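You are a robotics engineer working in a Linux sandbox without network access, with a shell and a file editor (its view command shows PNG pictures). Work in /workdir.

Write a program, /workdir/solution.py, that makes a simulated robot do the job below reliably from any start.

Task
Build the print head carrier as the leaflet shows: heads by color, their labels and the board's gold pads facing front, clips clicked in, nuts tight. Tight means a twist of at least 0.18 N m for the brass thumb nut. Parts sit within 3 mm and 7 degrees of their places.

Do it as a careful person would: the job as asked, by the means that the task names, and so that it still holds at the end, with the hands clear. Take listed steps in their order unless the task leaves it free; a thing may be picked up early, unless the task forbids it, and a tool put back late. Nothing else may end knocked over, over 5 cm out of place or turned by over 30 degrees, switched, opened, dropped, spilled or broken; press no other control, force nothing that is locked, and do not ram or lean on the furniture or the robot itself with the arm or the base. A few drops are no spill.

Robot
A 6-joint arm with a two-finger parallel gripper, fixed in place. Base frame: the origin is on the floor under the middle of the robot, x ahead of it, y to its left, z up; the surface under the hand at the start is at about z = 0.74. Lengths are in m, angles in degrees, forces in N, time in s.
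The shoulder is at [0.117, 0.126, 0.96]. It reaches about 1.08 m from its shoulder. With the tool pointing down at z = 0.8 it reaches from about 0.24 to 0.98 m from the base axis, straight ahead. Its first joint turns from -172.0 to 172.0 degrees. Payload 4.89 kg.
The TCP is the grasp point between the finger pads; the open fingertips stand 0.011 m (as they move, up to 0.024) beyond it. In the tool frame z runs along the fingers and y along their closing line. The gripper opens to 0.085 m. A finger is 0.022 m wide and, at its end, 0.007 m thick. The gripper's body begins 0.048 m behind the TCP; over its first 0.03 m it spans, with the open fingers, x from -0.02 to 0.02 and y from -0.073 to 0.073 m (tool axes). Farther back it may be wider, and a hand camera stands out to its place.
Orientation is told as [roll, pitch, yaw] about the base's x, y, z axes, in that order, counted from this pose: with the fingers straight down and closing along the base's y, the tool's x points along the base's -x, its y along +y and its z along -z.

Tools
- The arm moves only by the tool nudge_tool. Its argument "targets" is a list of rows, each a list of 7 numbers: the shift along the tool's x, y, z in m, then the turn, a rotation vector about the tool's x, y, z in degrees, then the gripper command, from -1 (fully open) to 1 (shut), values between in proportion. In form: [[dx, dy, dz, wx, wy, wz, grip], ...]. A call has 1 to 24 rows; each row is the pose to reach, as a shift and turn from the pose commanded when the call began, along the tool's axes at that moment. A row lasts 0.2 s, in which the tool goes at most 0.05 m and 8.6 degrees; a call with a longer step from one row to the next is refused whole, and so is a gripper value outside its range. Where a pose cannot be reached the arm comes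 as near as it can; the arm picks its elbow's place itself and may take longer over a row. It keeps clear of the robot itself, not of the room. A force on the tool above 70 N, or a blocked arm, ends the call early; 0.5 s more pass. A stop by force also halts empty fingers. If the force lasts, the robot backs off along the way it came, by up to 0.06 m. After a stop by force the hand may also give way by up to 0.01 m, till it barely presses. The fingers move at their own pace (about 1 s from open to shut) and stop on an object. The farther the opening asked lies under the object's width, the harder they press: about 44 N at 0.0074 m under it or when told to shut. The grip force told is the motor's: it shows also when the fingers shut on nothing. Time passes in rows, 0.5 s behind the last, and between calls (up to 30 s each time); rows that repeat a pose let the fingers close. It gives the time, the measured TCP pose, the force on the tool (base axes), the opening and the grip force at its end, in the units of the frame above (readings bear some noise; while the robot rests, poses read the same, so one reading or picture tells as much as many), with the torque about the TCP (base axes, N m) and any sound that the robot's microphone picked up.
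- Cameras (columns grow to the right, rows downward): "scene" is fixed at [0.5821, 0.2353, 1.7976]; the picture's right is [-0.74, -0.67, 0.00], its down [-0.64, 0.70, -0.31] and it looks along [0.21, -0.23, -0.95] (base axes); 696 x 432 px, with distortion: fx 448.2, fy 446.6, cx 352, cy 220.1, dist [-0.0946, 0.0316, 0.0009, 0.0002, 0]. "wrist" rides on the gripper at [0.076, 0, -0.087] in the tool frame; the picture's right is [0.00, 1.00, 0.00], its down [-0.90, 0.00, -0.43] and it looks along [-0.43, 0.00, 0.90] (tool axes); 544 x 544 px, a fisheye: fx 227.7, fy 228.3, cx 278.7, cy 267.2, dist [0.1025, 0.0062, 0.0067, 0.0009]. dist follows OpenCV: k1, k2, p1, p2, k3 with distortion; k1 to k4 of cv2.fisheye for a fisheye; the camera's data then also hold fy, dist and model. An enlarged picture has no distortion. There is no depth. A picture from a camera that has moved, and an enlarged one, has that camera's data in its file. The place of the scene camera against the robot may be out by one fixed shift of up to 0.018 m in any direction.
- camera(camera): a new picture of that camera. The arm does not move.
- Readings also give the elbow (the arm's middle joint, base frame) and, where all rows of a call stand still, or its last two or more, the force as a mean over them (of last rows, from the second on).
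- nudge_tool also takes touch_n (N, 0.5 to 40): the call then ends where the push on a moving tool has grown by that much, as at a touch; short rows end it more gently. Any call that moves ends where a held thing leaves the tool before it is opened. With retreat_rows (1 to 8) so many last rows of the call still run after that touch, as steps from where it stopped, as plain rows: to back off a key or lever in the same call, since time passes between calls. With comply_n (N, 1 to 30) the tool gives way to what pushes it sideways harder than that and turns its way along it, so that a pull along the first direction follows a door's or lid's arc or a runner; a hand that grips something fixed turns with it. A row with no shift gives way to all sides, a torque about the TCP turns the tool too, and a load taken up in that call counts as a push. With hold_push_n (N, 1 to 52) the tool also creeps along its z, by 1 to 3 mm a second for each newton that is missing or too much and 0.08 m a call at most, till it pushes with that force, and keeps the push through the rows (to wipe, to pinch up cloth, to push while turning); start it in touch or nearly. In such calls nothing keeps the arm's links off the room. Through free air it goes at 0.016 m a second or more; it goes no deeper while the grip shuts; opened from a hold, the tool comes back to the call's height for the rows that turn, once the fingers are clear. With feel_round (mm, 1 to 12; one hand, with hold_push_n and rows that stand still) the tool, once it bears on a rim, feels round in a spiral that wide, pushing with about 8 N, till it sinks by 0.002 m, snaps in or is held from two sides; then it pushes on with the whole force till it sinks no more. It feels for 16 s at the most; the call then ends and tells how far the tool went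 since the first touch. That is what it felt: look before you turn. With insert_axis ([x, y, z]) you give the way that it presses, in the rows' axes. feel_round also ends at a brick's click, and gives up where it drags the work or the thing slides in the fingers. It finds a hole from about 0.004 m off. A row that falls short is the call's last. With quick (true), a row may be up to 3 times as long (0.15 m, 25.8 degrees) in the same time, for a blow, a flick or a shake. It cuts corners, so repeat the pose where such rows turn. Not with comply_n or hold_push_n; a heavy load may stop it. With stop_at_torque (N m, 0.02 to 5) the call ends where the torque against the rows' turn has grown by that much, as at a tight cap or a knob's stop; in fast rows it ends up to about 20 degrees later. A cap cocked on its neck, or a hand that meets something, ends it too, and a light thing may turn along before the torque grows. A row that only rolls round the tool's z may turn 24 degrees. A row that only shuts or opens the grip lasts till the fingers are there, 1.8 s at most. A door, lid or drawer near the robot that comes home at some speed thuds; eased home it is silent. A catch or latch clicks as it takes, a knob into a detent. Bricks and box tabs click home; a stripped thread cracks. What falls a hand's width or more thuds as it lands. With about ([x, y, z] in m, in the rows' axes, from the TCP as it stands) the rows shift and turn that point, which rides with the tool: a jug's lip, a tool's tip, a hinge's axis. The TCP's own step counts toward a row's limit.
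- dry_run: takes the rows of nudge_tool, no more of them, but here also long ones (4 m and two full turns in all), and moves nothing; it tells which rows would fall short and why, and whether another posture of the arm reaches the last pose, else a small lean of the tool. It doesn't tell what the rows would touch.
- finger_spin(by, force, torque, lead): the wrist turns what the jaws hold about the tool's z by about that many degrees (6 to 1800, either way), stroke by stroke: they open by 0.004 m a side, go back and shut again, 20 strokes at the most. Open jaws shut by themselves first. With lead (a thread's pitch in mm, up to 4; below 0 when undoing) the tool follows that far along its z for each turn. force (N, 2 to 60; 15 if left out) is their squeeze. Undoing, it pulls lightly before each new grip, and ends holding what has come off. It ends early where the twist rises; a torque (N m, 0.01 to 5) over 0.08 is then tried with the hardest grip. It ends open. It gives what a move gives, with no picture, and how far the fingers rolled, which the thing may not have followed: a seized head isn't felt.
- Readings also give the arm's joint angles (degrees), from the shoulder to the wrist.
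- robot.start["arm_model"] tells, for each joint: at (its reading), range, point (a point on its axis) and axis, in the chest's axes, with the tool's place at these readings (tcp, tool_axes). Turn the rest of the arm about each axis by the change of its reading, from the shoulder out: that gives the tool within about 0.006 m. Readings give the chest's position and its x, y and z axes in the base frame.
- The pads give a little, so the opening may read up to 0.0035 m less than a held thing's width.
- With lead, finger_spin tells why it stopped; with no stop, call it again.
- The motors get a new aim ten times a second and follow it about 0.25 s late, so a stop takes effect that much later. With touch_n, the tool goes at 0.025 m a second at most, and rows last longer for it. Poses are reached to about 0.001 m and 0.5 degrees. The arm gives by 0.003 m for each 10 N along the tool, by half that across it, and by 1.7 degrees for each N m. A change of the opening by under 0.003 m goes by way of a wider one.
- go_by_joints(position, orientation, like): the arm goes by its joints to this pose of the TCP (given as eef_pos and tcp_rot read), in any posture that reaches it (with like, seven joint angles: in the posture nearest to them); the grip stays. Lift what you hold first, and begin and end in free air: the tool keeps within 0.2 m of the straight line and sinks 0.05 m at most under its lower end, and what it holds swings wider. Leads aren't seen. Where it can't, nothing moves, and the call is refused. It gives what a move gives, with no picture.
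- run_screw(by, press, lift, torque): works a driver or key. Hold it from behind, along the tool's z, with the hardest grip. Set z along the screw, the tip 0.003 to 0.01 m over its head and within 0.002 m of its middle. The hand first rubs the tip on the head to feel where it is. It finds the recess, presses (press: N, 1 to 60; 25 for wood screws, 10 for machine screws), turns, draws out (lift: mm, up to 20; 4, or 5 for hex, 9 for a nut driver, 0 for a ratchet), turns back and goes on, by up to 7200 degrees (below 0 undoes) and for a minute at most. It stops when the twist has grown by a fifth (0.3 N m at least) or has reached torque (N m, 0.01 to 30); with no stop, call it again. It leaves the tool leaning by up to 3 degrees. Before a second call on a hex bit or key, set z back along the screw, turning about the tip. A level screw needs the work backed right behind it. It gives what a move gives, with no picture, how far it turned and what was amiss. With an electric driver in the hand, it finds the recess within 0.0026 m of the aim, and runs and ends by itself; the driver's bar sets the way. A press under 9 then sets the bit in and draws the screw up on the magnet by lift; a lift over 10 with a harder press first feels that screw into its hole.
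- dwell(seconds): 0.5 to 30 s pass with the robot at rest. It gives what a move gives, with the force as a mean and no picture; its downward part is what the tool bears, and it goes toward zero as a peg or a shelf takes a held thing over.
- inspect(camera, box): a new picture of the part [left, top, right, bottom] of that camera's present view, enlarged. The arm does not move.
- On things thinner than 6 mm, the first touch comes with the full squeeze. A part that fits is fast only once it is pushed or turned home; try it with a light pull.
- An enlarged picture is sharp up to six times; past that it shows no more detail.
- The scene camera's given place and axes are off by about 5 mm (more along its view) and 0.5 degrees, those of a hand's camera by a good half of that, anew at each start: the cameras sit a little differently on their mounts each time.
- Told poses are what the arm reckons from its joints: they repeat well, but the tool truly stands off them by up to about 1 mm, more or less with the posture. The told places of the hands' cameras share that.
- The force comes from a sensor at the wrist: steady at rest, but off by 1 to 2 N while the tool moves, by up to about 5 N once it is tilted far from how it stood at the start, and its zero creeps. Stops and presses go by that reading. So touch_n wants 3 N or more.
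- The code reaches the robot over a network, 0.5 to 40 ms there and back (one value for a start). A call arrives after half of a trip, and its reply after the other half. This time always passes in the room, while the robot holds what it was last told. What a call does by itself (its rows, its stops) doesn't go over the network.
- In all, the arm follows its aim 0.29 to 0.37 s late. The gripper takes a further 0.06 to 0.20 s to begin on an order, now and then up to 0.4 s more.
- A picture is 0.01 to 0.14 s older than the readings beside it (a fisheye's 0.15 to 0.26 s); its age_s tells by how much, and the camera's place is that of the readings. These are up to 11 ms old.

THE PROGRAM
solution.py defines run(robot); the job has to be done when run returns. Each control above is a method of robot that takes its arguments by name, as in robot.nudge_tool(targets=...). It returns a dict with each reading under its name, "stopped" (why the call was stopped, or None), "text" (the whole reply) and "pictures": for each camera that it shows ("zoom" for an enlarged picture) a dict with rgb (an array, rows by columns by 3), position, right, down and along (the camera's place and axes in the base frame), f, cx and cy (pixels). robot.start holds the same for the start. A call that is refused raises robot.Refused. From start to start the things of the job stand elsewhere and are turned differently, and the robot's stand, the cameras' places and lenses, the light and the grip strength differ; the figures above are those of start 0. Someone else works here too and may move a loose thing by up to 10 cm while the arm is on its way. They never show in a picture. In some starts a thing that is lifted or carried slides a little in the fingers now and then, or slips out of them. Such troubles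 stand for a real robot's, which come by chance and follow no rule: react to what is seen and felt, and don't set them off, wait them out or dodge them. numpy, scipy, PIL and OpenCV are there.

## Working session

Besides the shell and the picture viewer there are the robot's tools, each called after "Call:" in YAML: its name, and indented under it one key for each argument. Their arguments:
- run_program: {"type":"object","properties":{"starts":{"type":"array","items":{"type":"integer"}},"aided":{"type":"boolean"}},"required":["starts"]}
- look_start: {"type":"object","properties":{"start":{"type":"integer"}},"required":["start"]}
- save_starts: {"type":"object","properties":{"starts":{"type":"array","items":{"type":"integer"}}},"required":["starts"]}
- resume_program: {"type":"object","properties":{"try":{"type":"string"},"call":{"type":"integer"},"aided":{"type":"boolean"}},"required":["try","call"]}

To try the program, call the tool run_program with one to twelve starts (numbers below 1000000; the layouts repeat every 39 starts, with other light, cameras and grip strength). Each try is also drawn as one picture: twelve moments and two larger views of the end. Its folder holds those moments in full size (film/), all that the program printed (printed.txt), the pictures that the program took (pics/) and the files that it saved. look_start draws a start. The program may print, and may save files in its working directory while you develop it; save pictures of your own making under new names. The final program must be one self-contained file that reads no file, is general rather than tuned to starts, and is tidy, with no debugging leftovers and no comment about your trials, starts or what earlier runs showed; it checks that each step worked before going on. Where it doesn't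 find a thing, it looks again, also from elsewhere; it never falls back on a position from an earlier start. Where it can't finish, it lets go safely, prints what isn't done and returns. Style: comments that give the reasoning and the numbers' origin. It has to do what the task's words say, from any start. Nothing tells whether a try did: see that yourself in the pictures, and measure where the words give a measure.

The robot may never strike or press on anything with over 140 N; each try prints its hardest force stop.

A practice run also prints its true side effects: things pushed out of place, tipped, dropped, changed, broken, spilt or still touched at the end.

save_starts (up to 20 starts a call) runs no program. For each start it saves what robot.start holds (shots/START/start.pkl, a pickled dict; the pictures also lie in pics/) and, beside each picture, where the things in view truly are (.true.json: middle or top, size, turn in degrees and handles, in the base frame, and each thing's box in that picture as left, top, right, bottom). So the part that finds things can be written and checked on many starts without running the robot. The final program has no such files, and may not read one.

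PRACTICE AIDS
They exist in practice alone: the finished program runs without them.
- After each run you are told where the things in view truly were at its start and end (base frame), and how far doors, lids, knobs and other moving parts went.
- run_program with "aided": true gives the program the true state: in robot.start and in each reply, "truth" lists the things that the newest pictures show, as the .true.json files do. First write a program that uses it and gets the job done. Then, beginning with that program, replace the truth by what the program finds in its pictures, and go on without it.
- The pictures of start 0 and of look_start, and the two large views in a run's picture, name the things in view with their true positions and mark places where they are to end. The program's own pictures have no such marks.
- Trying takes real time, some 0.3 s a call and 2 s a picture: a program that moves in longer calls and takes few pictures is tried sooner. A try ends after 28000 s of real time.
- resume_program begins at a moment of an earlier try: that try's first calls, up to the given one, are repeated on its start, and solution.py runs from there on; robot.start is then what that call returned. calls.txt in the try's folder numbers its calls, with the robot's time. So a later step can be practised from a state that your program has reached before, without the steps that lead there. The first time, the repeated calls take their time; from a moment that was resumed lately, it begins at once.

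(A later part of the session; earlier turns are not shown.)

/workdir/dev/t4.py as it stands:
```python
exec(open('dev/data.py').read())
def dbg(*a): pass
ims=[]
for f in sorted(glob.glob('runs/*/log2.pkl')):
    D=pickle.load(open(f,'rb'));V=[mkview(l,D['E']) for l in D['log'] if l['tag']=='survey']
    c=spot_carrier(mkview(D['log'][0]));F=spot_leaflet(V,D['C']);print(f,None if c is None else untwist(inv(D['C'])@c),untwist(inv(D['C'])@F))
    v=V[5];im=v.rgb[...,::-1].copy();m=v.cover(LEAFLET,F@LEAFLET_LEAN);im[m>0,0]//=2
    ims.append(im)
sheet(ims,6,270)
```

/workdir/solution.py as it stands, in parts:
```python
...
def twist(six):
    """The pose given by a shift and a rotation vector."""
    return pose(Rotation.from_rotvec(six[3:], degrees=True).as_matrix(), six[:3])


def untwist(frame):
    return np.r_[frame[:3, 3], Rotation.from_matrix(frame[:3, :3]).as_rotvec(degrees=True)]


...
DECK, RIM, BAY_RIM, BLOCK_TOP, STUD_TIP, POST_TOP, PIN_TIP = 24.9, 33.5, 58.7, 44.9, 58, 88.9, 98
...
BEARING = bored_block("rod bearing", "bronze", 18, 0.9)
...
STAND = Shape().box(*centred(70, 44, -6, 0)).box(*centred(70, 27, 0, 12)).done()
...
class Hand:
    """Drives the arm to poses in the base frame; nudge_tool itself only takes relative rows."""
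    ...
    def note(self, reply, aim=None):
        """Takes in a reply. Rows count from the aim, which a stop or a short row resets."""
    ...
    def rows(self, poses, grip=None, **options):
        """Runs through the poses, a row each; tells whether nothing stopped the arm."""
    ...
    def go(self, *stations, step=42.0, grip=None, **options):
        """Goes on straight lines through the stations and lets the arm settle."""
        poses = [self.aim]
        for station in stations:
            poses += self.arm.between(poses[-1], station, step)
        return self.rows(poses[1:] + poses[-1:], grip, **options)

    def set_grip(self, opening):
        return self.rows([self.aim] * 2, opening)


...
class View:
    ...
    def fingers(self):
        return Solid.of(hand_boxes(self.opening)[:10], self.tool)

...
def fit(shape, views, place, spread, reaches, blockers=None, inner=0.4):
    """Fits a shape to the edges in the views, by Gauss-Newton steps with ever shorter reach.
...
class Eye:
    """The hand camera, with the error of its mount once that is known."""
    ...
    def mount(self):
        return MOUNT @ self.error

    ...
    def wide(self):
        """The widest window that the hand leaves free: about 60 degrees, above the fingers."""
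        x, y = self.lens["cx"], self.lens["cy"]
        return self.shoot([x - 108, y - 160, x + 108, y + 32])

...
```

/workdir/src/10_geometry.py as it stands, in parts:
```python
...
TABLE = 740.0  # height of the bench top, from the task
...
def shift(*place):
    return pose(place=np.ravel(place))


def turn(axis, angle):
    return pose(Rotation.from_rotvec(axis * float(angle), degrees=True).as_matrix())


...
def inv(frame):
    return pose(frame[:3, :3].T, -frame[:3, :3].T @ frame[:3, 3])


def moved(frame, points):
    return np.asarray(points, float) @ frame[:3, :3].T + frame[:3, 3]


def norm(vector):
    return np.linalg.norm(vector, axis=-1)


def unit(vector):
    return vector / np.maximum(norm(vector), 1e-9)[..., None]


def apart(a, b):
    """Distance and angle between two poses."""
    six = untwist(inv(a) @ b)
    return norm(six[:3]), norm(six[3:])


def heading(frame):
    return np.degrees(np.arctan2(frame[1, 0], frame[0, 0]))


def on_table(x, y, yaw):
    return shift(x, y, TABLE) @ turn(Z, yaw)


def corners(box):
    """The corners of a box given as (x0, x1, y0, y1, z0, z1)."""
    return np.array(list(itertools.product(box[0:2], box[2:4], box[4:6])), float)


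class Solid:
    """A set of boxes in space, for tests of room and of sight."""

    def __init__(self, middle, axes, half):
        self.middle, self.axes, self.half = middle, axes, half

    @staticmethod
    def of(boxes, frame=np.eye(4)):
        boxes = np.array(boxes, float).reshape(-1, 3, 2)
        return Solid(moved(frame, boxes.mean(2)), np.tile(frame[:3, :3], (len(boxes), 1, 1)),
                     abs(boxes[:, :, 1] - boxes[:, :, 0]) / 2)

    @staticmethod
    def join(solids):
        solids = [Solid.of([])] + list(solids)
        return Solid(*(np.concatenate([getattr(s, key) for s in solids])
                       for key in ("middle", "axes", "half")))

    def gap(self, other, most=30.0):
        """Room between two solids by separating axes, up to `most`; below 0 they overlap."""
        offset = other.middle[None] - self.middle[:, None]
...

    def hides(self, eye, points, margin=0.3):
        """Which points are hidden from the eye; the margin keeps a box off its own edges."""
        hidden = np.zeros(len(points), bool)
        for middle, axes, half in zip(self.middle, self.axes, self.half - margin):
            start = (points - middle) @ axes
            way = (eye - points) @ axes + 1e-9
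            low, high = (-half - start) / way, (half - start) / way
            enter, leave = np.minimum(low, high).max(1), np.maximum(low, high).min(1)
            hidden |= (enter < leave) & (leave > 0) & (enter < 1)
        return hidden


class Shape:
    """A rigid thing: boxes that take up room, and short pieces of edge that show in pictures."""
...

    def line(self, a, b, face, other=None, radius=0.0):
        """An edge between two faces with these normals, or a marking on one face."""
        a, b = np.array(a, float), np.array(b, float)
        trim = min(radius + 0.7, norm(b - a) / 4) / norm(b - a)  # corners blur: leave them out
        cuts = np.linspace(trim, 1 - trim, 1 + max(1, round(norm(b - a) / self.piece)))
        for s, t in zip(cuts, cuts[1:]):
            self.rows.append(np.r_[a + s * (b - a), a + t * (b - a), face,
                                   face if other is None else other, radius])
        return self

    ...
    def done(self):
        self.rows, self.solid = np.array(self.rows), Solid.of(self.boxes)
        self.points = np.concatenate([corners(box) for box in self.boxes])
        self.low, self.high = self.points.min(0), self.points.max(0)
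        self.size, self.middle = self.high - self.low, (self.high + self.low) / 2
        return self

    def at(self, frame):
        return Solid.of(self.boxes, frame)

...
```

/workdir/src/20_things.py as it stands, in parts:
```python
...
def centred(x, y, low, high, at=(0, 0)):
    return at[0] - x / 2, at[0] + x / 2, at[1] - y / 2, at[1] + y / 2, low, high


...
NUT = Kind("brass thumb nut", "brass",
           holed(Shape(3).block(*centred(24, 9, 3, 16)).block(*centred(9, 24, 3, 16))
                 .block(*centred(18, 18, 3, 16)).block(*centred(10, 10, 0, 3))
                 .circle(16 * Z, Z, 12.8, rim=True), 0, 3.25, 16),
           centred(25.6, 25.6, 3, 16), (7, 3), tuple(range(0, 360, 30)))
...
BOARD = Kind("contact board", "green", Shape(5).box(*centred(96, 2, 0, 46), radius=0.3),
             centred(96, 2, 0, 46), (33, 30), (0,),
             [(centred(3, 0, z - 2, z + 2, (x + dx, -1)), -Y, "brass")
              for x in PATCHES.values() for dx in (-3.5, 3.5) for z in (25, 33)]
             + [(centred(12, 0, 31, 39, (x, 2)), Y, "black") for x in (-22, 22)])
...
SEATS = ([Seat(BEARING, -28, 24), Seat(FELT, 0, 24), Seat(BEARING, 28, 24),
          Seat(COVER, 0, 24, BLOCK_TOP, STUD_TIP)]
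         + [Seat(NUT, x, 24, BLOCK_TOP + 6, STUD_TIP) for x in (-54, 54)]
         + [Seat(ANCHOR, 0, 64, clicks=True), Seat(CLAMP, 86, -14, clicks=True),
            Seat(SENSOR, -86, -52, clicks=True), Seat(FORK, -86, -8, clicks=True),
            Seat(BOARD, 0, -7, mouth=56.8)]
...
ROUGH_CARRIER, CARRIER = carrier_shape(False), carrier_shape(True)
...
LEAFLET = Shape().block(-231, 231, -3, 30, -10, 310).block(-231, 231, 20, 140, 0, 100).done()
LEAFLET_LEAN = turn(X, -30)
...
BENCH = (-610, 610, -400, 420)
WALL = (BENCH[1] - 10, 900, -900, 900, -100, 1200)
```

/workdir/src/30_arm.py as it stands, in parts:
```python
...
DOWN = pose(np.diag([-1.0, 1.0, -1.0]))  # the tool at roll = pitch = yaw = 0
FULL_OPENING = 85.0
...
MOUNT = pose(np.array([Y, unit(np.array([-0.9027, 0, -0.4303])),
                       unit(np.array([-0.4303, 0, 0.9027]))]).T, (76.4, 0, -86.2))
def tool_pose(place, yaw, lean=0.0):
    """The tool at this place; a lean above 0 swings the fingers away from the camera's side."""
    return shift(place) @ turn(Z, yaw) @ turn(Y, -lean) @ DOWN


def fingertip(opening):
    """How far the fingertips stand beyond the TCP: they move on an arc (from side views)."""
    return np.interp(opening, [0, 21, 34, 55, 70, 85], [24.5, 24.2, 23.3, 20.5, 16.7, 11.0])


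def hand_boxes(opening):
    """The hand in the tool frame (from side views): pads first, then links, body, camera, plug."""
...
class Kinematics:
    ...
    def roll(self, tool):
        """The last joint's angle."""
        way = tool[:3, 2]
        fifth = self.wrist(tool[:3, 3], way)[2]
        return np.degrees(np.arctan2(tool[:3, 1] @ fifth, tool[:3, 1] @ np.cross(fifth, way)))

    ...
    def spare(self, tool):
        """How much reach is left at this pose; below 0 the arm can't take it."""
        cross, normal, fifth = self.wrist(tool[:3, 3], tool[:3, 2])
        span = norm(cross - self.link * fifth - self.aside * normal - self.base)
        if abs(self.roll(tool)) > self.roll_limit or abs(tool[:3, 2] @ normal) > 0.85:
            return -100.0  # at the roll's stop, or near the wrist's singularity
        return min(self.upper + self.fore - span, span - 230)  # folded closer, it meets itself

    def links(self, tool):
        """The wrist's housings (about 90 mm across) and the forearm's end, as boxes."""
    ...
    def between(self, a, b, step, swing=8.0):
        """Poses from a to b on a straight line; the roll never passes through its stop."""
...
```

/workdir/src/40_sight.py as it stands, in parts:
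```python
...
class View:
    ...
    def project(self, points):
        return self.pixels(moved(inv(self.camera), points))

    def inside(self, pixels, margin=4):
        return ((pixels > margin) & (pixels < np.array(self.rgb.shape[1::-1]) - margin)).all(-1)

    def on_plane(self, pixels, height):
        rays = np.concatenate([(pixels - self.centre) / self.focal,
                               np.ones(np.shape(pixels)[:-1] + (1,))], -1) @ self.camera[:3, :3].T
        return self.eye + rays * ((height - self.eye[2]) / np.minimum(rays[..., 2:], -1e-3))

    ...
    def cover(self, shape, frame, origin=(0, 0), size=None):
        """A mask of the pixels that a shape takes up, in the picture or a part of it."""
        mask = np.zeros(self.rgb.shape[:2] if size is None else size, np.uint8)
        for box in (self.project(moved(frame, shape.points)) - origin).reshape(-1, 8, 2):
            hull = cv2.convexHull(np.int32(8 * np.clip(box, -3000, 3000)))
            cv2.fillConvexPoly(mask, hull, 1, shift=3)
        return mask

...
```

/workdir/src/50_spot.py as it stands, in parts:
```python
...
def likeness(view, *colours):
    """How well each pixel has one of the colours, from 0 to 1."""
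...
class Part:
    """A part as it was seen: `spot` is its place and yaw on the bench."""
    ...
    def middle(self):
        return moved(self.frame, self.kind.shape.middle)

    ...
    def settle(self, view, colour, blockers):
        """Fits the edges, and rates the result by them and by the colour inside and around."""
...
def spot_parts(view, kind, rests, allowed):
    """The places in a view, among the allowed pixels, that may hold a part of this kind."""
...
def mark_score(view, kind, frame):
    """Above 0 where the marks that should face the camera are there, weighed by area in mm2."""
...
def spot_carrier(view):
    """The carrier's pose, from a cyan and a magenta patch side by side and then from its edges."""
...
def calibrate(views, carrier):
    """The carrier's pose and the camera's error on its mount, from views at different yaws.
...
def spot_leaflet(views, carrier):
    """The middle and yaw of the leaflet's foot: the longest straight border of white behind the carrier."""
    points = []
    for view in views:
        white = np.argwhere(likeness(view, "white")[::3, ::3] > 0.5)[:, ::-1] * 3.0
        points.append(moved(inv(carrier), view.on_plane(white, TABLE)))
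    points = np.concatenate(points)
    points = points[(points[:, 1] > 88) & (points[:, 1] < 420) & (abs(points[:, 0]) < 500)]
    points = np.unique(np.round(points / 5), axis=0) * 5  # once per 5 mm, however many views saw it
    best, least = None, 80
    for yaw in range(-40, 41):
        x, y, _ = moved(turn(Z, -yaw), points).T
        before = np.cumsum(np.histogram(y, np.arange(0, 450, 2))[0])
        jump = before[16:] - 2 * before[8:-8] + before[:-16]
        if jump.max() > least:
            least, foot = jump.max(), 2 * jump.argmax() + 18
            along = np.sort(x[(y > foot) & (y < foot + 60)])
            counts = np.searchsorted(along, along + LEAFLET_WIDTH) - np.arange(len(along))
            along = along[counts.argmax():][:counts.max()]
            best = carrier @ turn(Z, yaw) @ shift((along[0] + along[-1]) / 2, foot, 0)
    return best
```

View /workdir/dev/m.png

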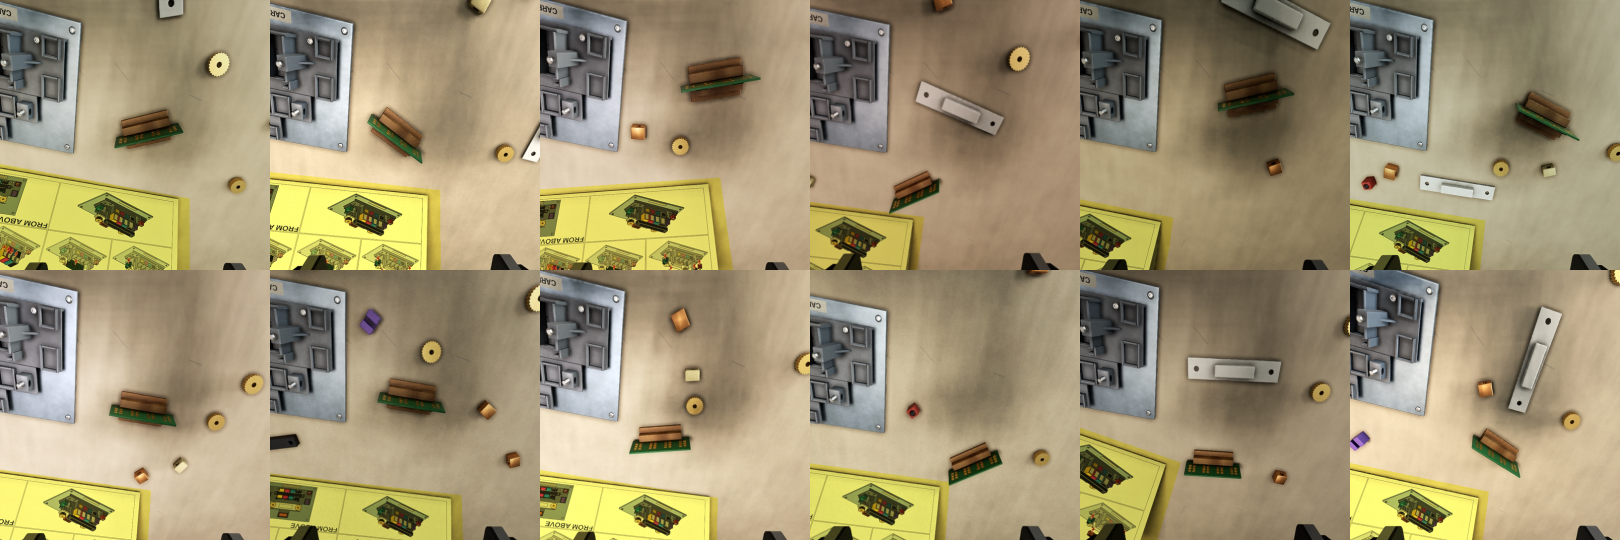

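```bash
cd /workdir; python3 - <<'E'
s=open('src/50_spot.py').read()
s=s.replace('''    points = np.unique(np.round(points / 5), axis=0) * 5  # once per 5 mm, however many views saw it
''','')
s=s.replace("best, least = None, 80","best, least = None, 200")
open('src/50_spot.py','w').write(s)
E
python3 dev/t4.py | cut -c60-
cat > src/60_bench.py <<'E'
# ---------------------------------------------------------------------------
# What stands on the bench, and where that leaves room for the hand
# ---------------------------------------------------------------------------

TRAVEL = TABLE + 118  # the lowest point of hand and part on the way: over the finished carrier


class Bench:
    """The carrier with what is fitted so far, the loose parts, and the fixed things around."""

    def __init__(self, carrier):
        self.carrier, self.fitted, self.parts = carrier, [], []
        self.fixtures = [(CARRIER, carrier)]

    def wanted(self, kind):
        return sum(seat.kind is kind and seat not in self.fitted for seat in SEATS)

    def missing(self):
        kinds = dict.fromkeys(seat.kind for seat in SEATS)
        return [k for k in kinds if sum(part.kind is k for part in self.parts) < self.wanted(k)]

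    def standing(self):
        """Shapes and poses of all that isn't loose."""
        return self.fixtures + [(seat.kind.shape, self.carrier @ seat.frame) for seat in self.fitted]

    def obstacles(self, *but):
        return Solid.join([shape.at(frame) for shape, frame in self.standing()]
                          + [part.solid for part in self.parts if part not in but]
                          + [Solid.of([WALL], self.carrier)])

    def open_pixels(self, view):
        """The pixels of a view in which a loose part can show."""
        pixels = np.dstack(np.meshgrid(*(np.arange(n) for n in view.rgb.shape[1::-1])))
        x, y, _ = moved(inv(self.carrier), view.on_plane(pixels, TABLE)).transpose(2, 0, 1)
        taken = sum(view.cover(shape, frame) for shape, frame in self.standing())
        taken += view.cover(Shape.of(hand_boxes(view.opening)[:4]), view.camera @ inv(MOUNT))
        return (taken == 0) & (x > BENCH[0]) & (x < BENCH[1]) & (y > BENCH[2]) & (y < BENCH[3])

    def update(self, views):
        """Takes in what the views show of the loose parts; gives the parts seen in them.

        Sightings are taken best first, as long as they don't overlap. What was seen earlier
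        counts for less than a good new sighting, and less still if it should have shown now.
        """
        fresh = []
        for view in views:
            allowed = self.open_pixels(view)
            for kind in dict.fromkeys(seat.kind for seat in SEATS if seat not in self.fitted):
                fresh += [p for p in spot_parts(view, kind, [kind.upright], allowed) if p.merit > 0.45]
        for part in self.parts:
            shown = any(v.inside(v.project(moved(part.frame, part.rest.shape.points))).all() for v in views)
            part.merit = min(part.merit, 0.5 if shown else 0.68)
        sightings, self.parts = sorted(fresh + self.parts, key=lambda p: -p.merit), []
        for part in sightings:
            if (sum(p.kind is part.kind for p in self.parts) < self.wanted(part.kind)
                    and part.solid.gap(self.obstacles()) > -3):
                self.parts.append(part)
        return [part for part in self.parts if part in fresh]


class Grasp:
    """The tool's pose in a part's frame, the width between the pads, and how awkward that is."""

    def __init__(self, tool, width, cost):
        self.tool, self.width, self.cost = tool, width, cost


def grasps(kind, rest, tips, leans, tilts=(0,)):
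    """Ways to take a resting part with the lowest corner of the pads `tips` over its underside.

    A lean turns the tool about the closing line, so the pads still lie flat on the part; it
    gains reach. A tilt leans it across that line, and the part rocks over as the pads close.
    """
    floor = moved(rest.frame, kind.shape.points)[:, 2].min()
    for yaw in kind.turns if kind is NUT else (0, 180, 90, 270):
        box = moved(rest.frame if kind is NUT else turn(Z, -yaw) @ rest.frame, corners(kind.hold))
        middle, (length, width, _), top = box.mean(0), np.ptp(box, axis=0), box[:, 2].max()
        height = (floor + tips + min(top, floor + tips + 30)) / 2
        if width > 60:
            continue
        for lean, tilt, along in itertools.product(leans, tilts, (0, -1, 1) if length > 50 else (0,)):
            sine, cosine = abs(np.sin(np.radians(lean))), np.cos(np.radians(lean))
            # The pads are 22 mm wide; a tilt lowers one of them, as they stand 12 mm open.
            depth = (height - floor - tips - 11 * sine - abs(np.radians(tilt)) * (width / 2 + 9)) / cosine
            tool = (turn(Z, yaw) @ shift(middle[0] + along * (length / 2 - 14), middle[1], height)
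                    @ turn(X, tilt) @ turn(Y, -lean) @ DOWN @ shift(0, 0, depth - fingertip(width)))
            cost = abs(lean) / 5 + abs(tilt) + 5 * abs(along) + 3 * (yaw % 180 != 0 and kind is not NUT)
            yield Grasp(inv(rest.frame) @ tool, width, cost)


class Planner:
    """Finds poses and ways that the arm reaches and that keep it clear of everything."""

    def __init__(self, arm, bench):
        self.arm, self.bench = arm, bench

    def room(self, tool, opening, obstacles, load=None):
        """The least gap between the arm's end and the obstacles; below 0 also if out of reach."""
        if self.arm.spare(tool) < 3:
            return -100.0
        solids = [Solid.of(hand_boxes(opening), tool), self.arm.links(tool)]
        if load:
            solids.append(load[0].at(tool @ load[1]))
        solid = Solid.join(solids)
        return min(solid.gap(obstacles, 12), 3 * (solid.lowest() - TABLE))

    def within_reach(self, tool):
        """The pose, drawn towards the shoulder if the arm can't stretch that far."""
        inward = unit((self.arm.base - tool[:3, 3]) * [1, 1, 0])
        for _ in range(60):
            if not -100 < self.arm.spare(tool) < 6:
                break
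            tool = shift(4 * inward) @ tool
        return tool

    def way_up(self, tool, hanging, straight=16.0):
        """From a grasp up to where the hand travels, with a part `hanging` so far below the TCP."""
        first = shift(0, 0, straight) @ tool
        way = tool[:3, 2] / -tool[2, 2]
        rise = max(TRAVEL + hanging - first[2, 3], 10)
        return [first, self.within_reach(shift(-rise * way * [0.6, 0.6, 1]) @ first)]

    def way_room(self, stations, opening, obstacles, load=None, step=25.0):
        poses = [p for a, b in zip(stations, stations[1:]) for p in self.arm.between(a, b, step, 20)]
        least = np.inf
        for tool in poses:
            least = min(least, self.room(tool, opening, obstacles, load))
            if least < 0:
                break
        return least

    def grasp_room(self, tool, width, obstacles):
        """The room at a grasp and on the way to it, and the opening to come with."""
        best = (self.room(tool, width, obstacles), width + 6)
        if best[0] > 0:
            way = [tool, tool] + self.way_up(tool, 30)
            best = max((min(best[0], self.way_room(way, width + extra, obstacles), extra / 2 - 1),
                        width + extra) for extra in (7, 14))
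        return best

    def route(self, start, goal, opening, load=None):
        """Stations from start to goal: straight if that is clear, else nearer to the robot and higher."""
        obstacles, best = self.bench.obstacles(), (-np.inf, [goal])
        inward = [unit((self.bench.carrier[:3, 3] - [250, 0, 0] - p[:3, 3]) * [1, 1, 0]) for p in (start, goal)]
        for back, up in ((0, 0), (0, 40), (60, 30), (120, 60), (200, 80)):
            way = [self.within_reach(shift(back * way + up * Z) @ p)
                   for p, way in zip((start, goal), inward) if up] + [goal]
            room = self.way_room([start] + way, opening, obstacles, load, 40)
            if room > best[0] + 1:
                best = (room, way)
            if room > 8:
                break
        return best[1]

    def look_pose(self, part, now, tried=()):
        """A pose from which the camera sees two sides of the part, aslant and unhidden."""
        obstacles, others = self.bench.obstacles(), self.bench.obstacles(part)
        points, options = moved(part.frame, part.rest.shape.points), []
        for yaw, lean, aside in itertools.product(range(0, 360, 15), (0, 15, 30), (0, 40)):
            axes = tool_pose((0, 0, 0), yaw, lean)
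            # The line of sight runs about 15 degrees off the camera's axis, clear of the fingers.
            sight = moved(axes @ MOUNT, unit(np.array([0, -0.2 + aside / 150, 1])))
            sight = unit(sight - (axes @ MOUNT)[:3, 3])
            eye = part.middle - sight * (TRAVEL + 105 - part.middle[2]) / -sight[2]
            tool = shift(eye - (axes @ MOUNT)[:3, 3]) @ axes
            if self.arm.spare(tool) < 6:
                continue
            facing = abs(sight @ part.spot[:3, :2])
            cost = (-100 * min(*facing, 0.25) + lean / 6 + abs(self.arm.roll(tool) - self.arm.roll(now)) / 40
                    + sum(max(0, 20 - apart(tool, other)[1] / 4) for other in tried))
            options.append((cost, len(options), tool, eye))
        best = None
        for cost, _, tool, eye in sorted(options)[:40]:
            cost += 60 * others.hides(eye, points).mean()
            if (best is None or cost < best[0]) and self.room(tool, FULL_OPENING, obstacles) > 8:
                best = (cost, tool)
        return best and best[1]

    def direct(self, part, seat):
        """The best grasp that serves both on the bench and at the seat: (grasp, opening, goal)."""
        obstacles, best = self.bench.obstacles(part), None
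        if part.rest is not part.kind.upright:
            return None
        leans = (0,) if part.kind is NUT else (0, 8, -8, 15, -15)
        if part.kind is BOARD:  # it can't be set down and taken anew, so any grasp has to do
            options = grasps(BOARD, part.rest, BOARD.tips[0], (0, 10, -10, 20, -20, 30, -30),
                             (0, *range(-24, 25, 3)))
        else:
            options = grasps(part.kind, part.rest, part.kind.tips[0], leans)
        for grasp in sorted(options, key=lambda g: g.cost):
            if best and grasp.cost > best[0]:
                break
            room, opening = self.grasp_room(part.frame @ grasp.tool, grasp.width, obstacles)
            for yaw in part.kind.turns if room > 1.5 else ():
                goal = self.bench.carrier @ seat.frame @ turn(Z, yaw)
                tool = goal @ grasp.tool
                if part.kind is NUT and abs(tool[:3, 1] @ self.bench.carrier[:3, 1]) < 0.95:
                    continue
                there = self.way_room([tool, tool] + self.way_up(tool, 60, seat.entry + 8), grasp.width + 6,
                                      obstacles)
                cost = grasp.cost + 2 * max(0, 5 - room) + max(0, 3 - there) + abs(self.arm.roll(tool)) / 90
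                if there > 0.5 and (best is None or cost < best[0]):
                    best = (cost, grasp, opening, goal)
        return best and best[1:]

    def free_spots(self, part):
        """Places well within reach and with room all round, the nearest to the part first."""
        obstacles, spots = self.bench.obstacles(part), []
        radius = max(part.kind.shape.size) / 2 + 30
        for x, y in itertools.product(range(-400, 301, 35), range(-320, 41, 35)):
            place = moved(self.bench.carrier, [x, y, 0])
            if 430 < norm((place - self.arm.base)[:2]) < 830:
                room = Solid.of([centred(2 * radius, 2 * radius, 0, 60)], shift(place)).gap(obstacles, 40)
                if room > 0:
                    spots.append((norm(place - part.middle) - 6 * room, *place[:2]))
        return [spot[1:] for spot in sorted(spots)]

    def restage(self, part, *ignored):
        """A grasp to move the part to a free spot with: (grasp, opening, its new pose, how it rests)."""
        kind, obstacles = part.kind, self.bench.obstacles(part, *ignored)
        leans, tilts = (0, 10, -10, 20, -20, 30, -30, 40, -40, 50, -50), (0, 8, -8, 14, -14, 20, -20)
        options = [g for extra in (0, 5) for g in grasps(kind, part.rest, kind.tips[1] + extra, leans, tilts)]
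        spots, takeable = self.free_spots(part)[:4], []
        for grasp in sorted(options, key=lambda g: g.cost):
            if len(takeable) > 12 and part.rest is kind.upright:
                break
            room, opening = self.grasp_room(part.frame @ grasp.tool, grasp.width, obstacles)
            if room > 1.2:
                takeable.append((grasp.cost + 2 * max(0, 5 - room), len(takeable), grasp, opening))
        for _, _, grasp, opening in sorted(takeable):
            rest = kind.upright
            for spot, yaw in itertools.product(spots, (0, 90, -90, 180)):
                frame = on_table(*spot, heading(self.bench.carrier) + yaw) @ rest.frame
                if self.grasp_room(frame @ grasp.tool, grasp.width, obstacles)[0] > 2:
                    return grasp, opening, frame, rest
        return None


E
python3 - <<'E'
s=open('/workdir/src/10_geometry.py').read()
s=s.replace('''    def hides(self''','''    def lowest(self):
        return (self.middle[:, 2] - (abs(self.axes[:, 2]) * self.half).sum(1)).min()

    def hides(self''')
s=s.replace('''    def line(self, a, b, face''','''    @staticmethod
    def of(boxes):
        shape = Shape()
        shape.boxes = list(boxes)
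        return shape.done()

    def line(self, a, b, face''')
open('/workdir/src/10_geometry.py','w').write(s)
E
```

```text
04] [-97.78 136.     0.     0.     0.     0.  ]
.  ] [-59.24 156.25   0.     0.     0.     4.  ]
.27] [-73.12 170.05   0.     0.     0.    17.  ]
 41.55 218.     0.     0.     0.     0.  ]
.4 ] [ 76.72 214.28   0.     0.     0.    -3.  ]
.21] [ -7.25 220.16   0.     0.     0.    -1.  ]
06] [-34.99 204.     0.     0.     0.     0.  ]
15] [-118.87  216.11    0.      0.      0.     -1.  ]
24] [-95.85 216.79   0.     0.     0.     2.  ]
13] [-14.89 180.29   0.     0.     0.    -1.  ]
1 ] [ 66.68 122.82   0.     0.     0.   -12.  ]
02] [-29.57 221.17   0.     0.     0.    -2.  ]
```

```bash
cd /workdir; python3 - <<'E'
s=open('src/60_bench.py').read()
s=s.replace('''    """The tool's pose in a part's frame, the width between the pads, and how awkward that is."""

    def __init__(self, tool, width, cost):
        self.tool, self.width, self.cost = tool, width, cost
''','''    """The tool's pose in a part's frame as it takes it and as it then holds it."""

    def __init__(self, taking, holding, width, cost):
        self.taking, self.holding, self.width, self.cost = taking, holding, width, cost
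''')
s=s.replace('''            tool = (turn(Z, yaw) @ shift(middle[0] + along * (length / 2 - 14), middle[1], height)
                    @ turn(X, tilt) @ turn(Y, -lean) @ DOWN @ shift(0, 0, depth - fingertip(width)))
''','''            grip = inv(rest.frame) @ turn(Z, yaw) @ shift(middle[0] + along * (length / 2 - 14), middle[1], height)
            tool = turn(Y, -lean) @ DOWN @ shift(0, 0, depth - fingertip(width))
''')
s=s.replace("yield Grasp(inv(rest.frame) @ tool, width, cost)","yield Grasp(grip @ turn(X, tilt) @ tool, grip @ tool, width, cost)")
s=s.replace("part.frame @ grasp.tool","part.frame @ grasp.taking").replace("goal @ grasp.tool","goal @ grasp.holding").replace("frame @ grasp.tool","frame @ grasp.holding")
s=s.replace('''        for yaw, lean, aside in itertools.product(range(0, 360, 15), (0, 15, 30), (0, 40)):
            axes = tool_pose((0, 0, 0), yaw, lean)
            # The line of sight runs about 15 degrees off the camera's axis, clear of the fingers.
            sight = moved(axes @ MOUNT, unit(np.array([0, -0.2 + aside / 150, 1])))
            sight = unit(sight - (axes @ MOUNT)[:3, 3])
''','''        for yaw, lean in itertools.product(range(0, 360, 15), (0, 10, 20, 30)):
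            axes = tool_pose((0, 0, 0), yaw, lean)
            sight = (axes @ MOUNT)[:3, :3] @ unit(np.array([0, -0.07, 1]))  # just above the fingers
''')
s=s.replace("(0, *range(-24, 25, 3))","range(-24, 25, 3)")
open('src/60_bench.py','w').write(s)
E
cat > src/70_job.py <<'E'
# ---------------------------------------------------------------------------
# The job
# ---------------------------------------------------------------------------

class Setback(Exception):
    """A step didn't work; the hand is empty and clear again, so it can be tried anew."""


class Job:
    def __init__(self, robot):
        self.robot, self.hand = robot, Hand(robot)
        self.arm, self.eye = self.hand.arm, Eye(self.hand)
        self.bench = self.plan = None
        self.load = None  # the shape that is held and its pose in the tool frame

    # ----- Moving

    def travel(self, goal, grip=None):
        stations = self.plan.route(self.hand.aim, goal, max(grip or 0, self.hand.opening), self.load)
        if not self.hand.go(*stations, grip=grip):
            dbg("travel stopped", self.hand.reply["text"])  #DBG
            raise Setback("the arm was stopped on its way")

    def feel_to(self, *stations, step=5.0, force=6.0):
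        """Goes slowly through the stations; tells whether it got there without a touch."""
        return self.hand.go(*stations, step=step, touch_n=force)

    # ----- Looking

    def find_carrier(self):
        """Looks for the carrier from above the bench, then measures it from all round."""
        for x, y in ((660, 90), (560, 90), (740, 90), (660, 250), (660, -70)):
            self.hand.go(tool_pose((x, y, TABLE + 310), 0, 14))
            carrier = spot_carrier(self.eye.wide())
            if carrier is None:
                continue
            views = []
            # Far-apart places pin down the carrier's yaw, far-apart yaws the camera's mount.
            for yaw, x, y in ((0, -70, -30), (-75, -50, 20), (-150, -50, -20), (0, 70, -30),
                              (75, 50, 20), (150, 50, -20)):
                tool = tool_pose(moved(carrier, [x, y, 150]), heading(carrier) + 90 + yaw)
                if self.arm.spare(tool) > 5 and self.hand.go(tool):
                    views.append(self.eye.at(moved(carrier, corners((-100, 100, -75, 75, 7, DECK))), 0))
                    keep("cal", views[-1])  #DBG
            carrier, error, support = calibrate(views, carrier)
            if support > 0.6 and len(views) > 3:
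                self.eye.error, self.bench = error, Bench(carrier)
                self.plan = Planner(self.arm, self.bench)
                dbg("carrier", carrier[:2, 3], heading(carrier))  #DBG
                return
        raise Setback("the carrier wasn't found")

    def survey(self, offset=0):
        """Overlapping wide views of the whole bench, from high enough to clear the leaflet."""
        views = []
        for y, lean, xs in ((-170, 0, (380, 130, -130, -380)), (20, 10, (-400, -200, 0, 200, 380))):
            for x in xs:
                place = moved(self.bench.carrier, [min(x + offset, 380), y - abs(offset), 310])
                tool = tool_pose(place, np.degrees(np.arctan2(place[1], place[0])) / 2, lean)
                self.travel(self.plan.within_reach(tool), FULL_OPENING)
                views.append(self.eye.wide())
                keep("survey", views[-1])  #DBG
        if len(self.bench.fixtures) == 1:
            leaflet = spot_leaflet(views, self.bench.carrier)
            if leaflet is not None:
                self.bench.fixtures.append((LEAFLET, leaflet @ LEAFLET_LEAN))
        self.bench.update(views)
        dbg("survey missing", [k.name for k in self.bench.missing()])  #DBG

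    def examine(self, kind):
        """A part of this kind, seen close up just now, with its front told from its back."""
        tried = []
        for attempt in range(6):
            known = [part for part in self.bench.parts if part.kind is kind]
            if not known:
                self.survey(30 * attempt)
                continue
            part = min(known, key=lambda p: norm(p.middle - self.arm.base) - 1000 * p.merit)
            tool = self.plan.look_pose(part, self.hand.aim, tried)
            if tool is None:
                self.bench.parts.remove(part)
                continue
            self.travel(tool, FULL_OPENING)
            tried.append(tool)
            view = self.eye.at(part.middle + corners(centred(110, 110, -10, 10)), 0)
            keep("look " + kind.name, view)  #DBG
            seen = [p for p in self.bench.update([view]) if p.kind is kind and p.merit > 0.6]
            dbg("examine", kind.name, [(p.merit, against_truth(self, p)) for p in seen])  #DBG
            if not seen:
                if part in self.bench.parts and attempt % 2:
                    self.bench.parts.remove(part)
                continue
            part = min(seen, key=lambda p: norm(p.middle - part.middle))
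            if self.orient(part, view):
                return part
        raise Setback(f"the {kind.name} wasn't found")

    def orient(self, part, view):
        """Settles by its marks which way a part faces, where its outline leaves that open."""
        kind = part.kind
        yaws = (0, 90) if kind is BEARING else (0, 180) if kind.turns == (0,) else ()
        if not yaws:
            return True
        scores = [mark_score(view, kind, part.frame @ turn(Z, yaw)) for yaw in yaws]
        dbg("marks", scores)  #DBG
        if np.argmax(scores):
            part.spot = part.spot @ turn(Z, yaws[1])
            part.settle(view, likeness(view, *part.rest.colours), view.hand)
        return np.ptp(scores) > 2

    def look_in_hand(self, goal):
        """Measures how the part sits in the fingers, and the goal as the camera sees it from here."""
        shape, held = self.load
        view = self.eye.at(np.r_[moved(self.hand.aim @ held, shape.points), moved(goal, shape.points)], 22)
        keep("hand", view, held=held, goal=goal, mount=self.eye.mount, carrier=self.bench.carrier, n=len(self.bench.fitted))  #DBG
        camera, pads = inv(self.eye.mount), shift(0, 0, fingertip(self.hand.opening) - 6)
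        blockers = [Solid.of(hand_boxes(self.hand.opening)[:11], camera)]

        def place(v, _):
            return camera @ pads @ twist(v) @ inv(pads) @ held

        values, support = fit(shape, [view], place, [1.5, 0.4, 0.6, 0.3, 1.5, 0.3], [2, 1.5, 1, 0.7, 0.5], blockers)
        v2, s2 = fit(shape, [view], place, [5, 0.4, 5, 0.3, 10, 0.3], [4, 3, 2, 1.5, 1, 0.7, 0.5], blockers)  #DBG
        self.load = (shape, self.eye.mount @ place(values, 0))
        world = inv(view.camera)
        around = Solid.join([blockers[0], shape.at(place(values, 0))] + [
            seat.kind.shape.at(world @ self.bench.carrier @ seat.frame) for seat in self.bench.fitted])
        offset, sure = fit(CARRIER, [view], lambda v, _: world @ shift(v) @ self.bench.carrier,
                           [0.5, 0.5, 0.3], [1, 0.7, 0.5], [around], 1)
        dbg("in hand", values, support, "broad", v2, s2, "carrier", offset, sure, "told-aim", untwist(inv(self.hand.aim) @ view.told @ inv(MOUNT)))  #DBG
        # The goal is given relative to the present aim, so the arm's own error drops out.
        return self.hand.aim @ self.eye.mount @ world @ shift(offset) @ goal

    # ----- Handling

    def pick(self, part, grasp, opening):
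        tool = part.frame @ grasp.taking
        hanging = moved(inv(tool), moved(part.frame, part.kind.shape.points))[:, 2].max()
        low, high = self.plan.way_up(tool, max(hanging, 30))
        self.travel(high, opening)
        if not self.feel_to(low, tool):
            dbg("touch on way to grasp", self.hand.reply["text"])  #DBG
            self.hand.go(high)
            raise Setback(f"something was in the way of the {part.kind.name}")
        self.hand.set_grip(0)
        dbg("gripped", grasp.width, self.hand.opening, self.hand.reply["grasp_force"], self.hand.force, self.hand.reply["torque"], untwist(inv(tool) @ self.hand.measured))  #DBG
        if not -4.5 < self.hand.opening - grasp.width < 2.5 or self.hand.opening < 0.3:
            self.hand.set_grip(opening)
            self.hand.go(low, high)
            raise Setback(f"the fingers missed the {part.kind.name}")
        self.bench.parts.remove(part)
        if part.kind is BOARD:
            self.bench.fixtures.append((STAND, part.frame))
        self.load = (part.kind.shape, inv(grasp.holding))
        self.hand.go(low, step=8)
        dbg("lifted", self.hand.opening, self.hand.force)  #DBG
        self.hand.go(high)

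    def let_go(self, width, straight):
        self.hand.set_grip(width + 6)
        self.load = None
        low, high = self.plan.way_up(self.hand.aim, 30, straight)
        self.hand.go(low, step=15)
        self.hand.go(high)

    def set_down(self, kind, frame, rest, width):
        shape, held = self.load
        tool = frame @ inv(held)
        low, high = self.plan.way_up(tool, moved(held, shape.points)[:, 2].max())
        self.travel(high)
        self.feel_to(low, shift(0, 0, 4) @ tool)
        self.feel_to(shift(0, 0, -3) @ tool, step=1.0, force=4)
        dbg("set down", untwist(inv(tool) @ self.hand.measured), self.hand.force, self.hand.reply["stopped"])  #DBG
        self.let_go(width + 4, 16)
        self.bench.parts.append(Part(kind, rest, frame @ inv(rest.frame)))

    def insert(self, seat, goal, width):
        shape, held = self.load
        hover = shift(0, 0, seat.entry + 4)
        low, high = self.plan.way_up(goal @ inv(held), moved(held, shape.points)[:, 2].max(), seat.entry + 4)
        self.travel(high)
        dbg("over", self.hand.opening)  #DBG
        self.feel_to(low)
        goal = self.look_in_hand(goal)
        tool = goal @ inv(self.load[1])
        self.hand.go(hover @ tool)

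        def state(tag):  #DBG
            dbg(tag, "off", moved(inv(goal), (self.hand.measured @ self.load[1])[:3, 3]), "F", self.hand.force, self.hand.reply["torque"], self.hand.opening, self.hand.reply["stopped"], said(self.hand.reply))  #DBG
        state("hover")  #DBG
        if self.feel_to(shift(0, 0, seat.entry - 4) @ tool, step=1.2, force=8):
            state("entered")  #DBG
            if self.feel_to(shift(0, 0, 4) @ tool, step=4, force=10):
                self.feel_to(shift(0, 0, -4) @ tool, step=1.2, force=8)
        state("touch")  #DBG
        if seat.kind is NUT:
            for _ in range(4):
                self.hand.note(self.robot.finger_spin(by=1800, lead=1.0, torque=0.3))
                dbg(self.hand.reply["text"])  #DBG
                state("spun")  #DBG
                if self.hand.reply["stopped"] or "twist" in self.hand.reply["text"]:
                    break
        else:
            for push in (10, 20, 30) if seat.clicks else (10,):
                self.hand.rows([self.hand.aim] * 5, hold_push_n=push)
                self.hand.note(self.hand.reply)
                state(f"push {push}")  #DBG
        self.let_go(width, 16)
        self.bench.fitted.append(seat)

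    def fit_part(self, seat):
        kind = seat.kind
        for _ in range(4):
            part = self.examine(kind)
            direct = self.plan.direct(part, seat)
            if direct:
                grasp, opening, goal = direct
                dbg("direct", grasp.cost, opening)  #DBG
                self.pick(part, grasp, opening)
                return self.insert(seat, goal, grasp.width)
            staging = self.plan.restage(part)
            if not staging:
                raise Setback(f"no way to take the {kind.name}")
            grasp, opening, frame, rest = staging
            dbg("restage", grasp.cost, opening, frame[:2, 3])  #DBG
            self.pick(part, grasp, opening)
            self.set_down(kind, frame, rest, grasp.width)


def run(robot):
    job = Job(robot)
    job.find_carrier()
    job.survey()
    for seat in SEATS:
        dbg("=====", seat.kind.name, job.hand.reply["t"])  #DBG
        for _ in range(3):
            try:
                job.fit_part(seat)
                break
            except Setback as setback:
                print(setback)
E
cat > dev/hooks.py <<'E'


import pickle, time, re
np.set_printoptions(precision=2, suppress=True, linewidth=250, legacy="1.25")
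_LOG, _OUT, _T0 = [], open("dbg.txt", "w"), time.time()
def _fmt(a):
    if isinstance(a, (float, np.floating)): return f"{a:.2f}"
    if isinstance(a, (list, tuple)): return "[" + " ".join(_fmt(x) for x in a) + "]"
    return re.sub(r" +", " ", str(a))
def dbg(*a):
    _OUT.write(f"{time.time()-_T0:4.0f} " + " ".join(_fmt(x) for x in a) + "\n"); _OUT.flush()
def keep(tag, v, **kw):
    _LOG.append(tag); dbg("  pic", len(_LOG) - 1, tag) if tag not in ("cal", "survey") else 0
    with open("views.pkl", "ab") as f:
        pickle.dump(dict(tag=tag, png=cv2.imencode(".png", v.rgb)[1], f=v.focal, c=v.centre, told=v.told, camera=v.camera, tool=v.tool, opening=v.opening, **kw), f)
def said(r):
    return {k: v for k, v in r.items() if k not in ("t", "eef_pos", "tcp_rot", "contact_force", "torque", "opening", "grasp_force", "joint angles", "elbow", "chest position", "chest axes", "stopped", "text", "pictures", "truth", "arm_model") and v}
_TRUTH = [[]]
def against_truth(job, p):
    c = [t for t in _TRUTH[0] if t["name"] == p.kind.name]
    if not c: return ""
    t = min(c, key=lambda t: norm(1000 * np.array(t["centre"]) - p.middle))
    return np.r_[p.middle - 1000 * np.array(t["centre"]), (heading(p.frame) - t["yaw"] + 180) % 360 - 180, t["tilt"]]
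class _Spy:
    def __init__(s, robot): s.r, s.start, s.Refused, s.n = robot, robot.start, robot.Refused, 0
    def __getattr__(s, name):
        def call(**kw):
            r = getattr(s.r, name)(**kw); s.n += 1
            if r.get("truth") and r.get("pictures"): _TRUTH[0] = r["truth"]
            return r
        return call
_run = run
def run(robot):
    _run(_Spy(robot))
E
cat > dev/build.sh <<'E'
#!/bin/bash
# build.sh dev | final
cd /workdir
if [ "$1" = final ]; then cat src/*.py | grep -v '#DBG' > solution.py; else cat src/*.py dev/hooks.py $2 > solution.py; fi
python3 -m py_compile solution.py && wc -l solution.py
E
chmod +x dev/build.sh; dev/build.sh dev
```

```text
1413 solution.py
```

Call:
run_program:
  starts: [5,7]
  aided: true

```text
start 5: the program ran to its end; ended at 1043 s after 360 calls; force stops 0; side effects: none; picture: runs/010_start5/film.png
truly, at the start (base frame, m): rod bearing middle [0.552, 0.303, 0.75], turned 7.0 degrees; rod bearing middle [0.469, 0.181, 0.75], turned 2.0 degrees; oil felt middle [0.476, 0.073, 0.75], turned 114.0 degrees; bearing cover middle [0.537, -0.027, 0.749], turned -94.0 degrees; contact board middle [0.821, 0.288, 0.769], turned -54.0 degrees; brass thumb nut middle [0.564, 0.401, 0.748], turned 20.0 degrees; brass thumb nut middle [0.793, 0.407, 0.748], turned -12.0 degrees; encoder fork middle [0.845, -0.104, 0.753], turned -154.0 degrees; line sensor middle [0.745, 0.175, 0.754], turned -47.0 degrees; cable clamp middle [0.784, -0.147, 0.752], turned -160.0 degrees; belt anchor middle [0.818, -0.368, 0.751], turned 14.0 degrees; black print head middle [0.671, -0.155, 0.772], turned -87.0 degrees; cyan print head middle [0.636, -0.205, 0.772], turned -49.0 degrees; magenta print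 head middle [0.517, -0.213, 0.772], turned -80.0 degrees; yellow print head middle [0.661, -0.279, 0.772], turned -100.0 degrees; latch bar middle [0.593, -0.372, 0.747], turned -130.0 degrees
truly, at the end (base frame, m): rod bearing middle [0.733, 0.043, 0.774], turned -90.0 degrees; bearing cover middle [0.734, 0.014, 0.793], turned 90.0 degrees; contact board middle [0.702, 0.015, 0.787], turned -90.0 degrees; brass thumb nut middle [0.733, 0.069, 0.798], turned 3.0 degrees; brass thumb nut middle [0.733, -0.039, 0.798], turned 9.0 degrees; encoder fork middle [0.701, 0.101, 0.778], turned 90.0 degrees; line sensor middle [0.657, 0.101, 0.778], turned 179.0 degrees; cable clamp middle [0.695, -0.071, 0.776], turned 90.0 degrees; belt anchor middle [0.773, 0.015, 0.775], turned 89.0 degrees; black print head middle [0.67, 0.051, 0.821], turned -89.0 degrees; cyan print head middle [0.676, 0.027, 0.797], turned -90.0 degrees; magenta print head middle [0.724, 0.006, 0.828], turned -81.0 degrees; yellow print head middle [0.675, -0.021, 0.798], turned -90.0 degrees; latch bar middle [0.674, 0.011, 0.855], turned 90.0 degrees; carrier leaflet middle [0.983, 0.027, 0.873], turned -91.0 degrees; slotted block middle [0.821, 0.288, 0.749], turned -54.0 degrees
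the fingers missed the belt anchor

start 7: the program ran to its end; ended at 958 s after 343 calls; force stops 0; side effects: none; picture: runs/010_start7/film.png
truly, at the start (base frame, m): rod bearing middle [0.726, 0.364, 0.75], turned -157.0 degrees; rod bearing middle [0.828, 0.11, 0.75], turned -39.0 degrees; oil felt middle [0.585, 0.252, 0.75], turned -139.0 degrees; bearing cover middle [0.681, 0.421, 0.749], turned -1.0 degrees; contact board middle [0.821, 0.408, 0.769], turned -111.0 degrees; brass thumb nut middle [0.739, 0.51, 0.748], turned -101.0 degrees; brass thumb nut middle [0.559, 0.487, 0.748], turned 87.0 degrees; encoder fork middle [0.858, 0.181, 0.753], turned 45.0 degrees; line sensor middle [0.494, -0.18, 0.754], turned 151.0 degrees; cable clamp middle [0.884, -0.109, 0.752], turned 129.0 degrees; belt anchor middle [0.718, 0.012, 0.751], turned -77.0 degrees; black print head middle [0.608, -0.008, 0.772], turned -135.0 degrees; cyan print head middle [0.532, -0.009, 0.772], turned -57.0 degrees; magenta print head middle [0.58, -0.128, 0.772], turned -78.0 degrees; yellow print head middle [0.743, -0.162, 0.772], turned 60.0 degrees; latch bar middle [0.722, -0.054, 0.747], turned -22.0 degrees
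truly, at the end (base frame, m): rod bearing middle [0.733, 0.193, 0.774], turned -90.0 degrees; rod bearing middle [0.733, 0.137, 0.774], turned -90.0 degrees; oil felt middle [0.733, 0.165, 0.774], turned -90.0 degrees; bearing cover middle [0.734, 0.164, 0.793], turned 90.0 degrees; contact board middle [0.701, 0.169, 0.802], turned -89.0 degrees; brass thumb nut middle [0.733, 0.111, 0.798], turned 113.0 degrees; brass thumb nut middle [0.733, 0.219, 0.798], turned 118.0 degrees; encoder fork middle [0.701, 0.251, 0.778], turned 90.0 degrees; line sensor middle [0.657, 0.251, 0.778], turned 180.0 degrees; cable clamp middle [0.695, 0.079, 0.776], turned -90.0 degrees; belt anchor middle [0.773, 0.165, 0.775], turned -90.0 degrees; black print head middle [0.673, 0.175, 0.808], turned 99.0 degrees; cyan print head middle [0.609, 0.141, 0.754], turned 0.0 degrees; magenta print head middle [0.581, 0.083, 0.75], turned -20.0 degrees; yellow print head middle [0.675, 0.129, 0.797], turned -90.0 degrees; latch bar middle [0.675, 0.165, 0.836], turned 90.0 degrees
```

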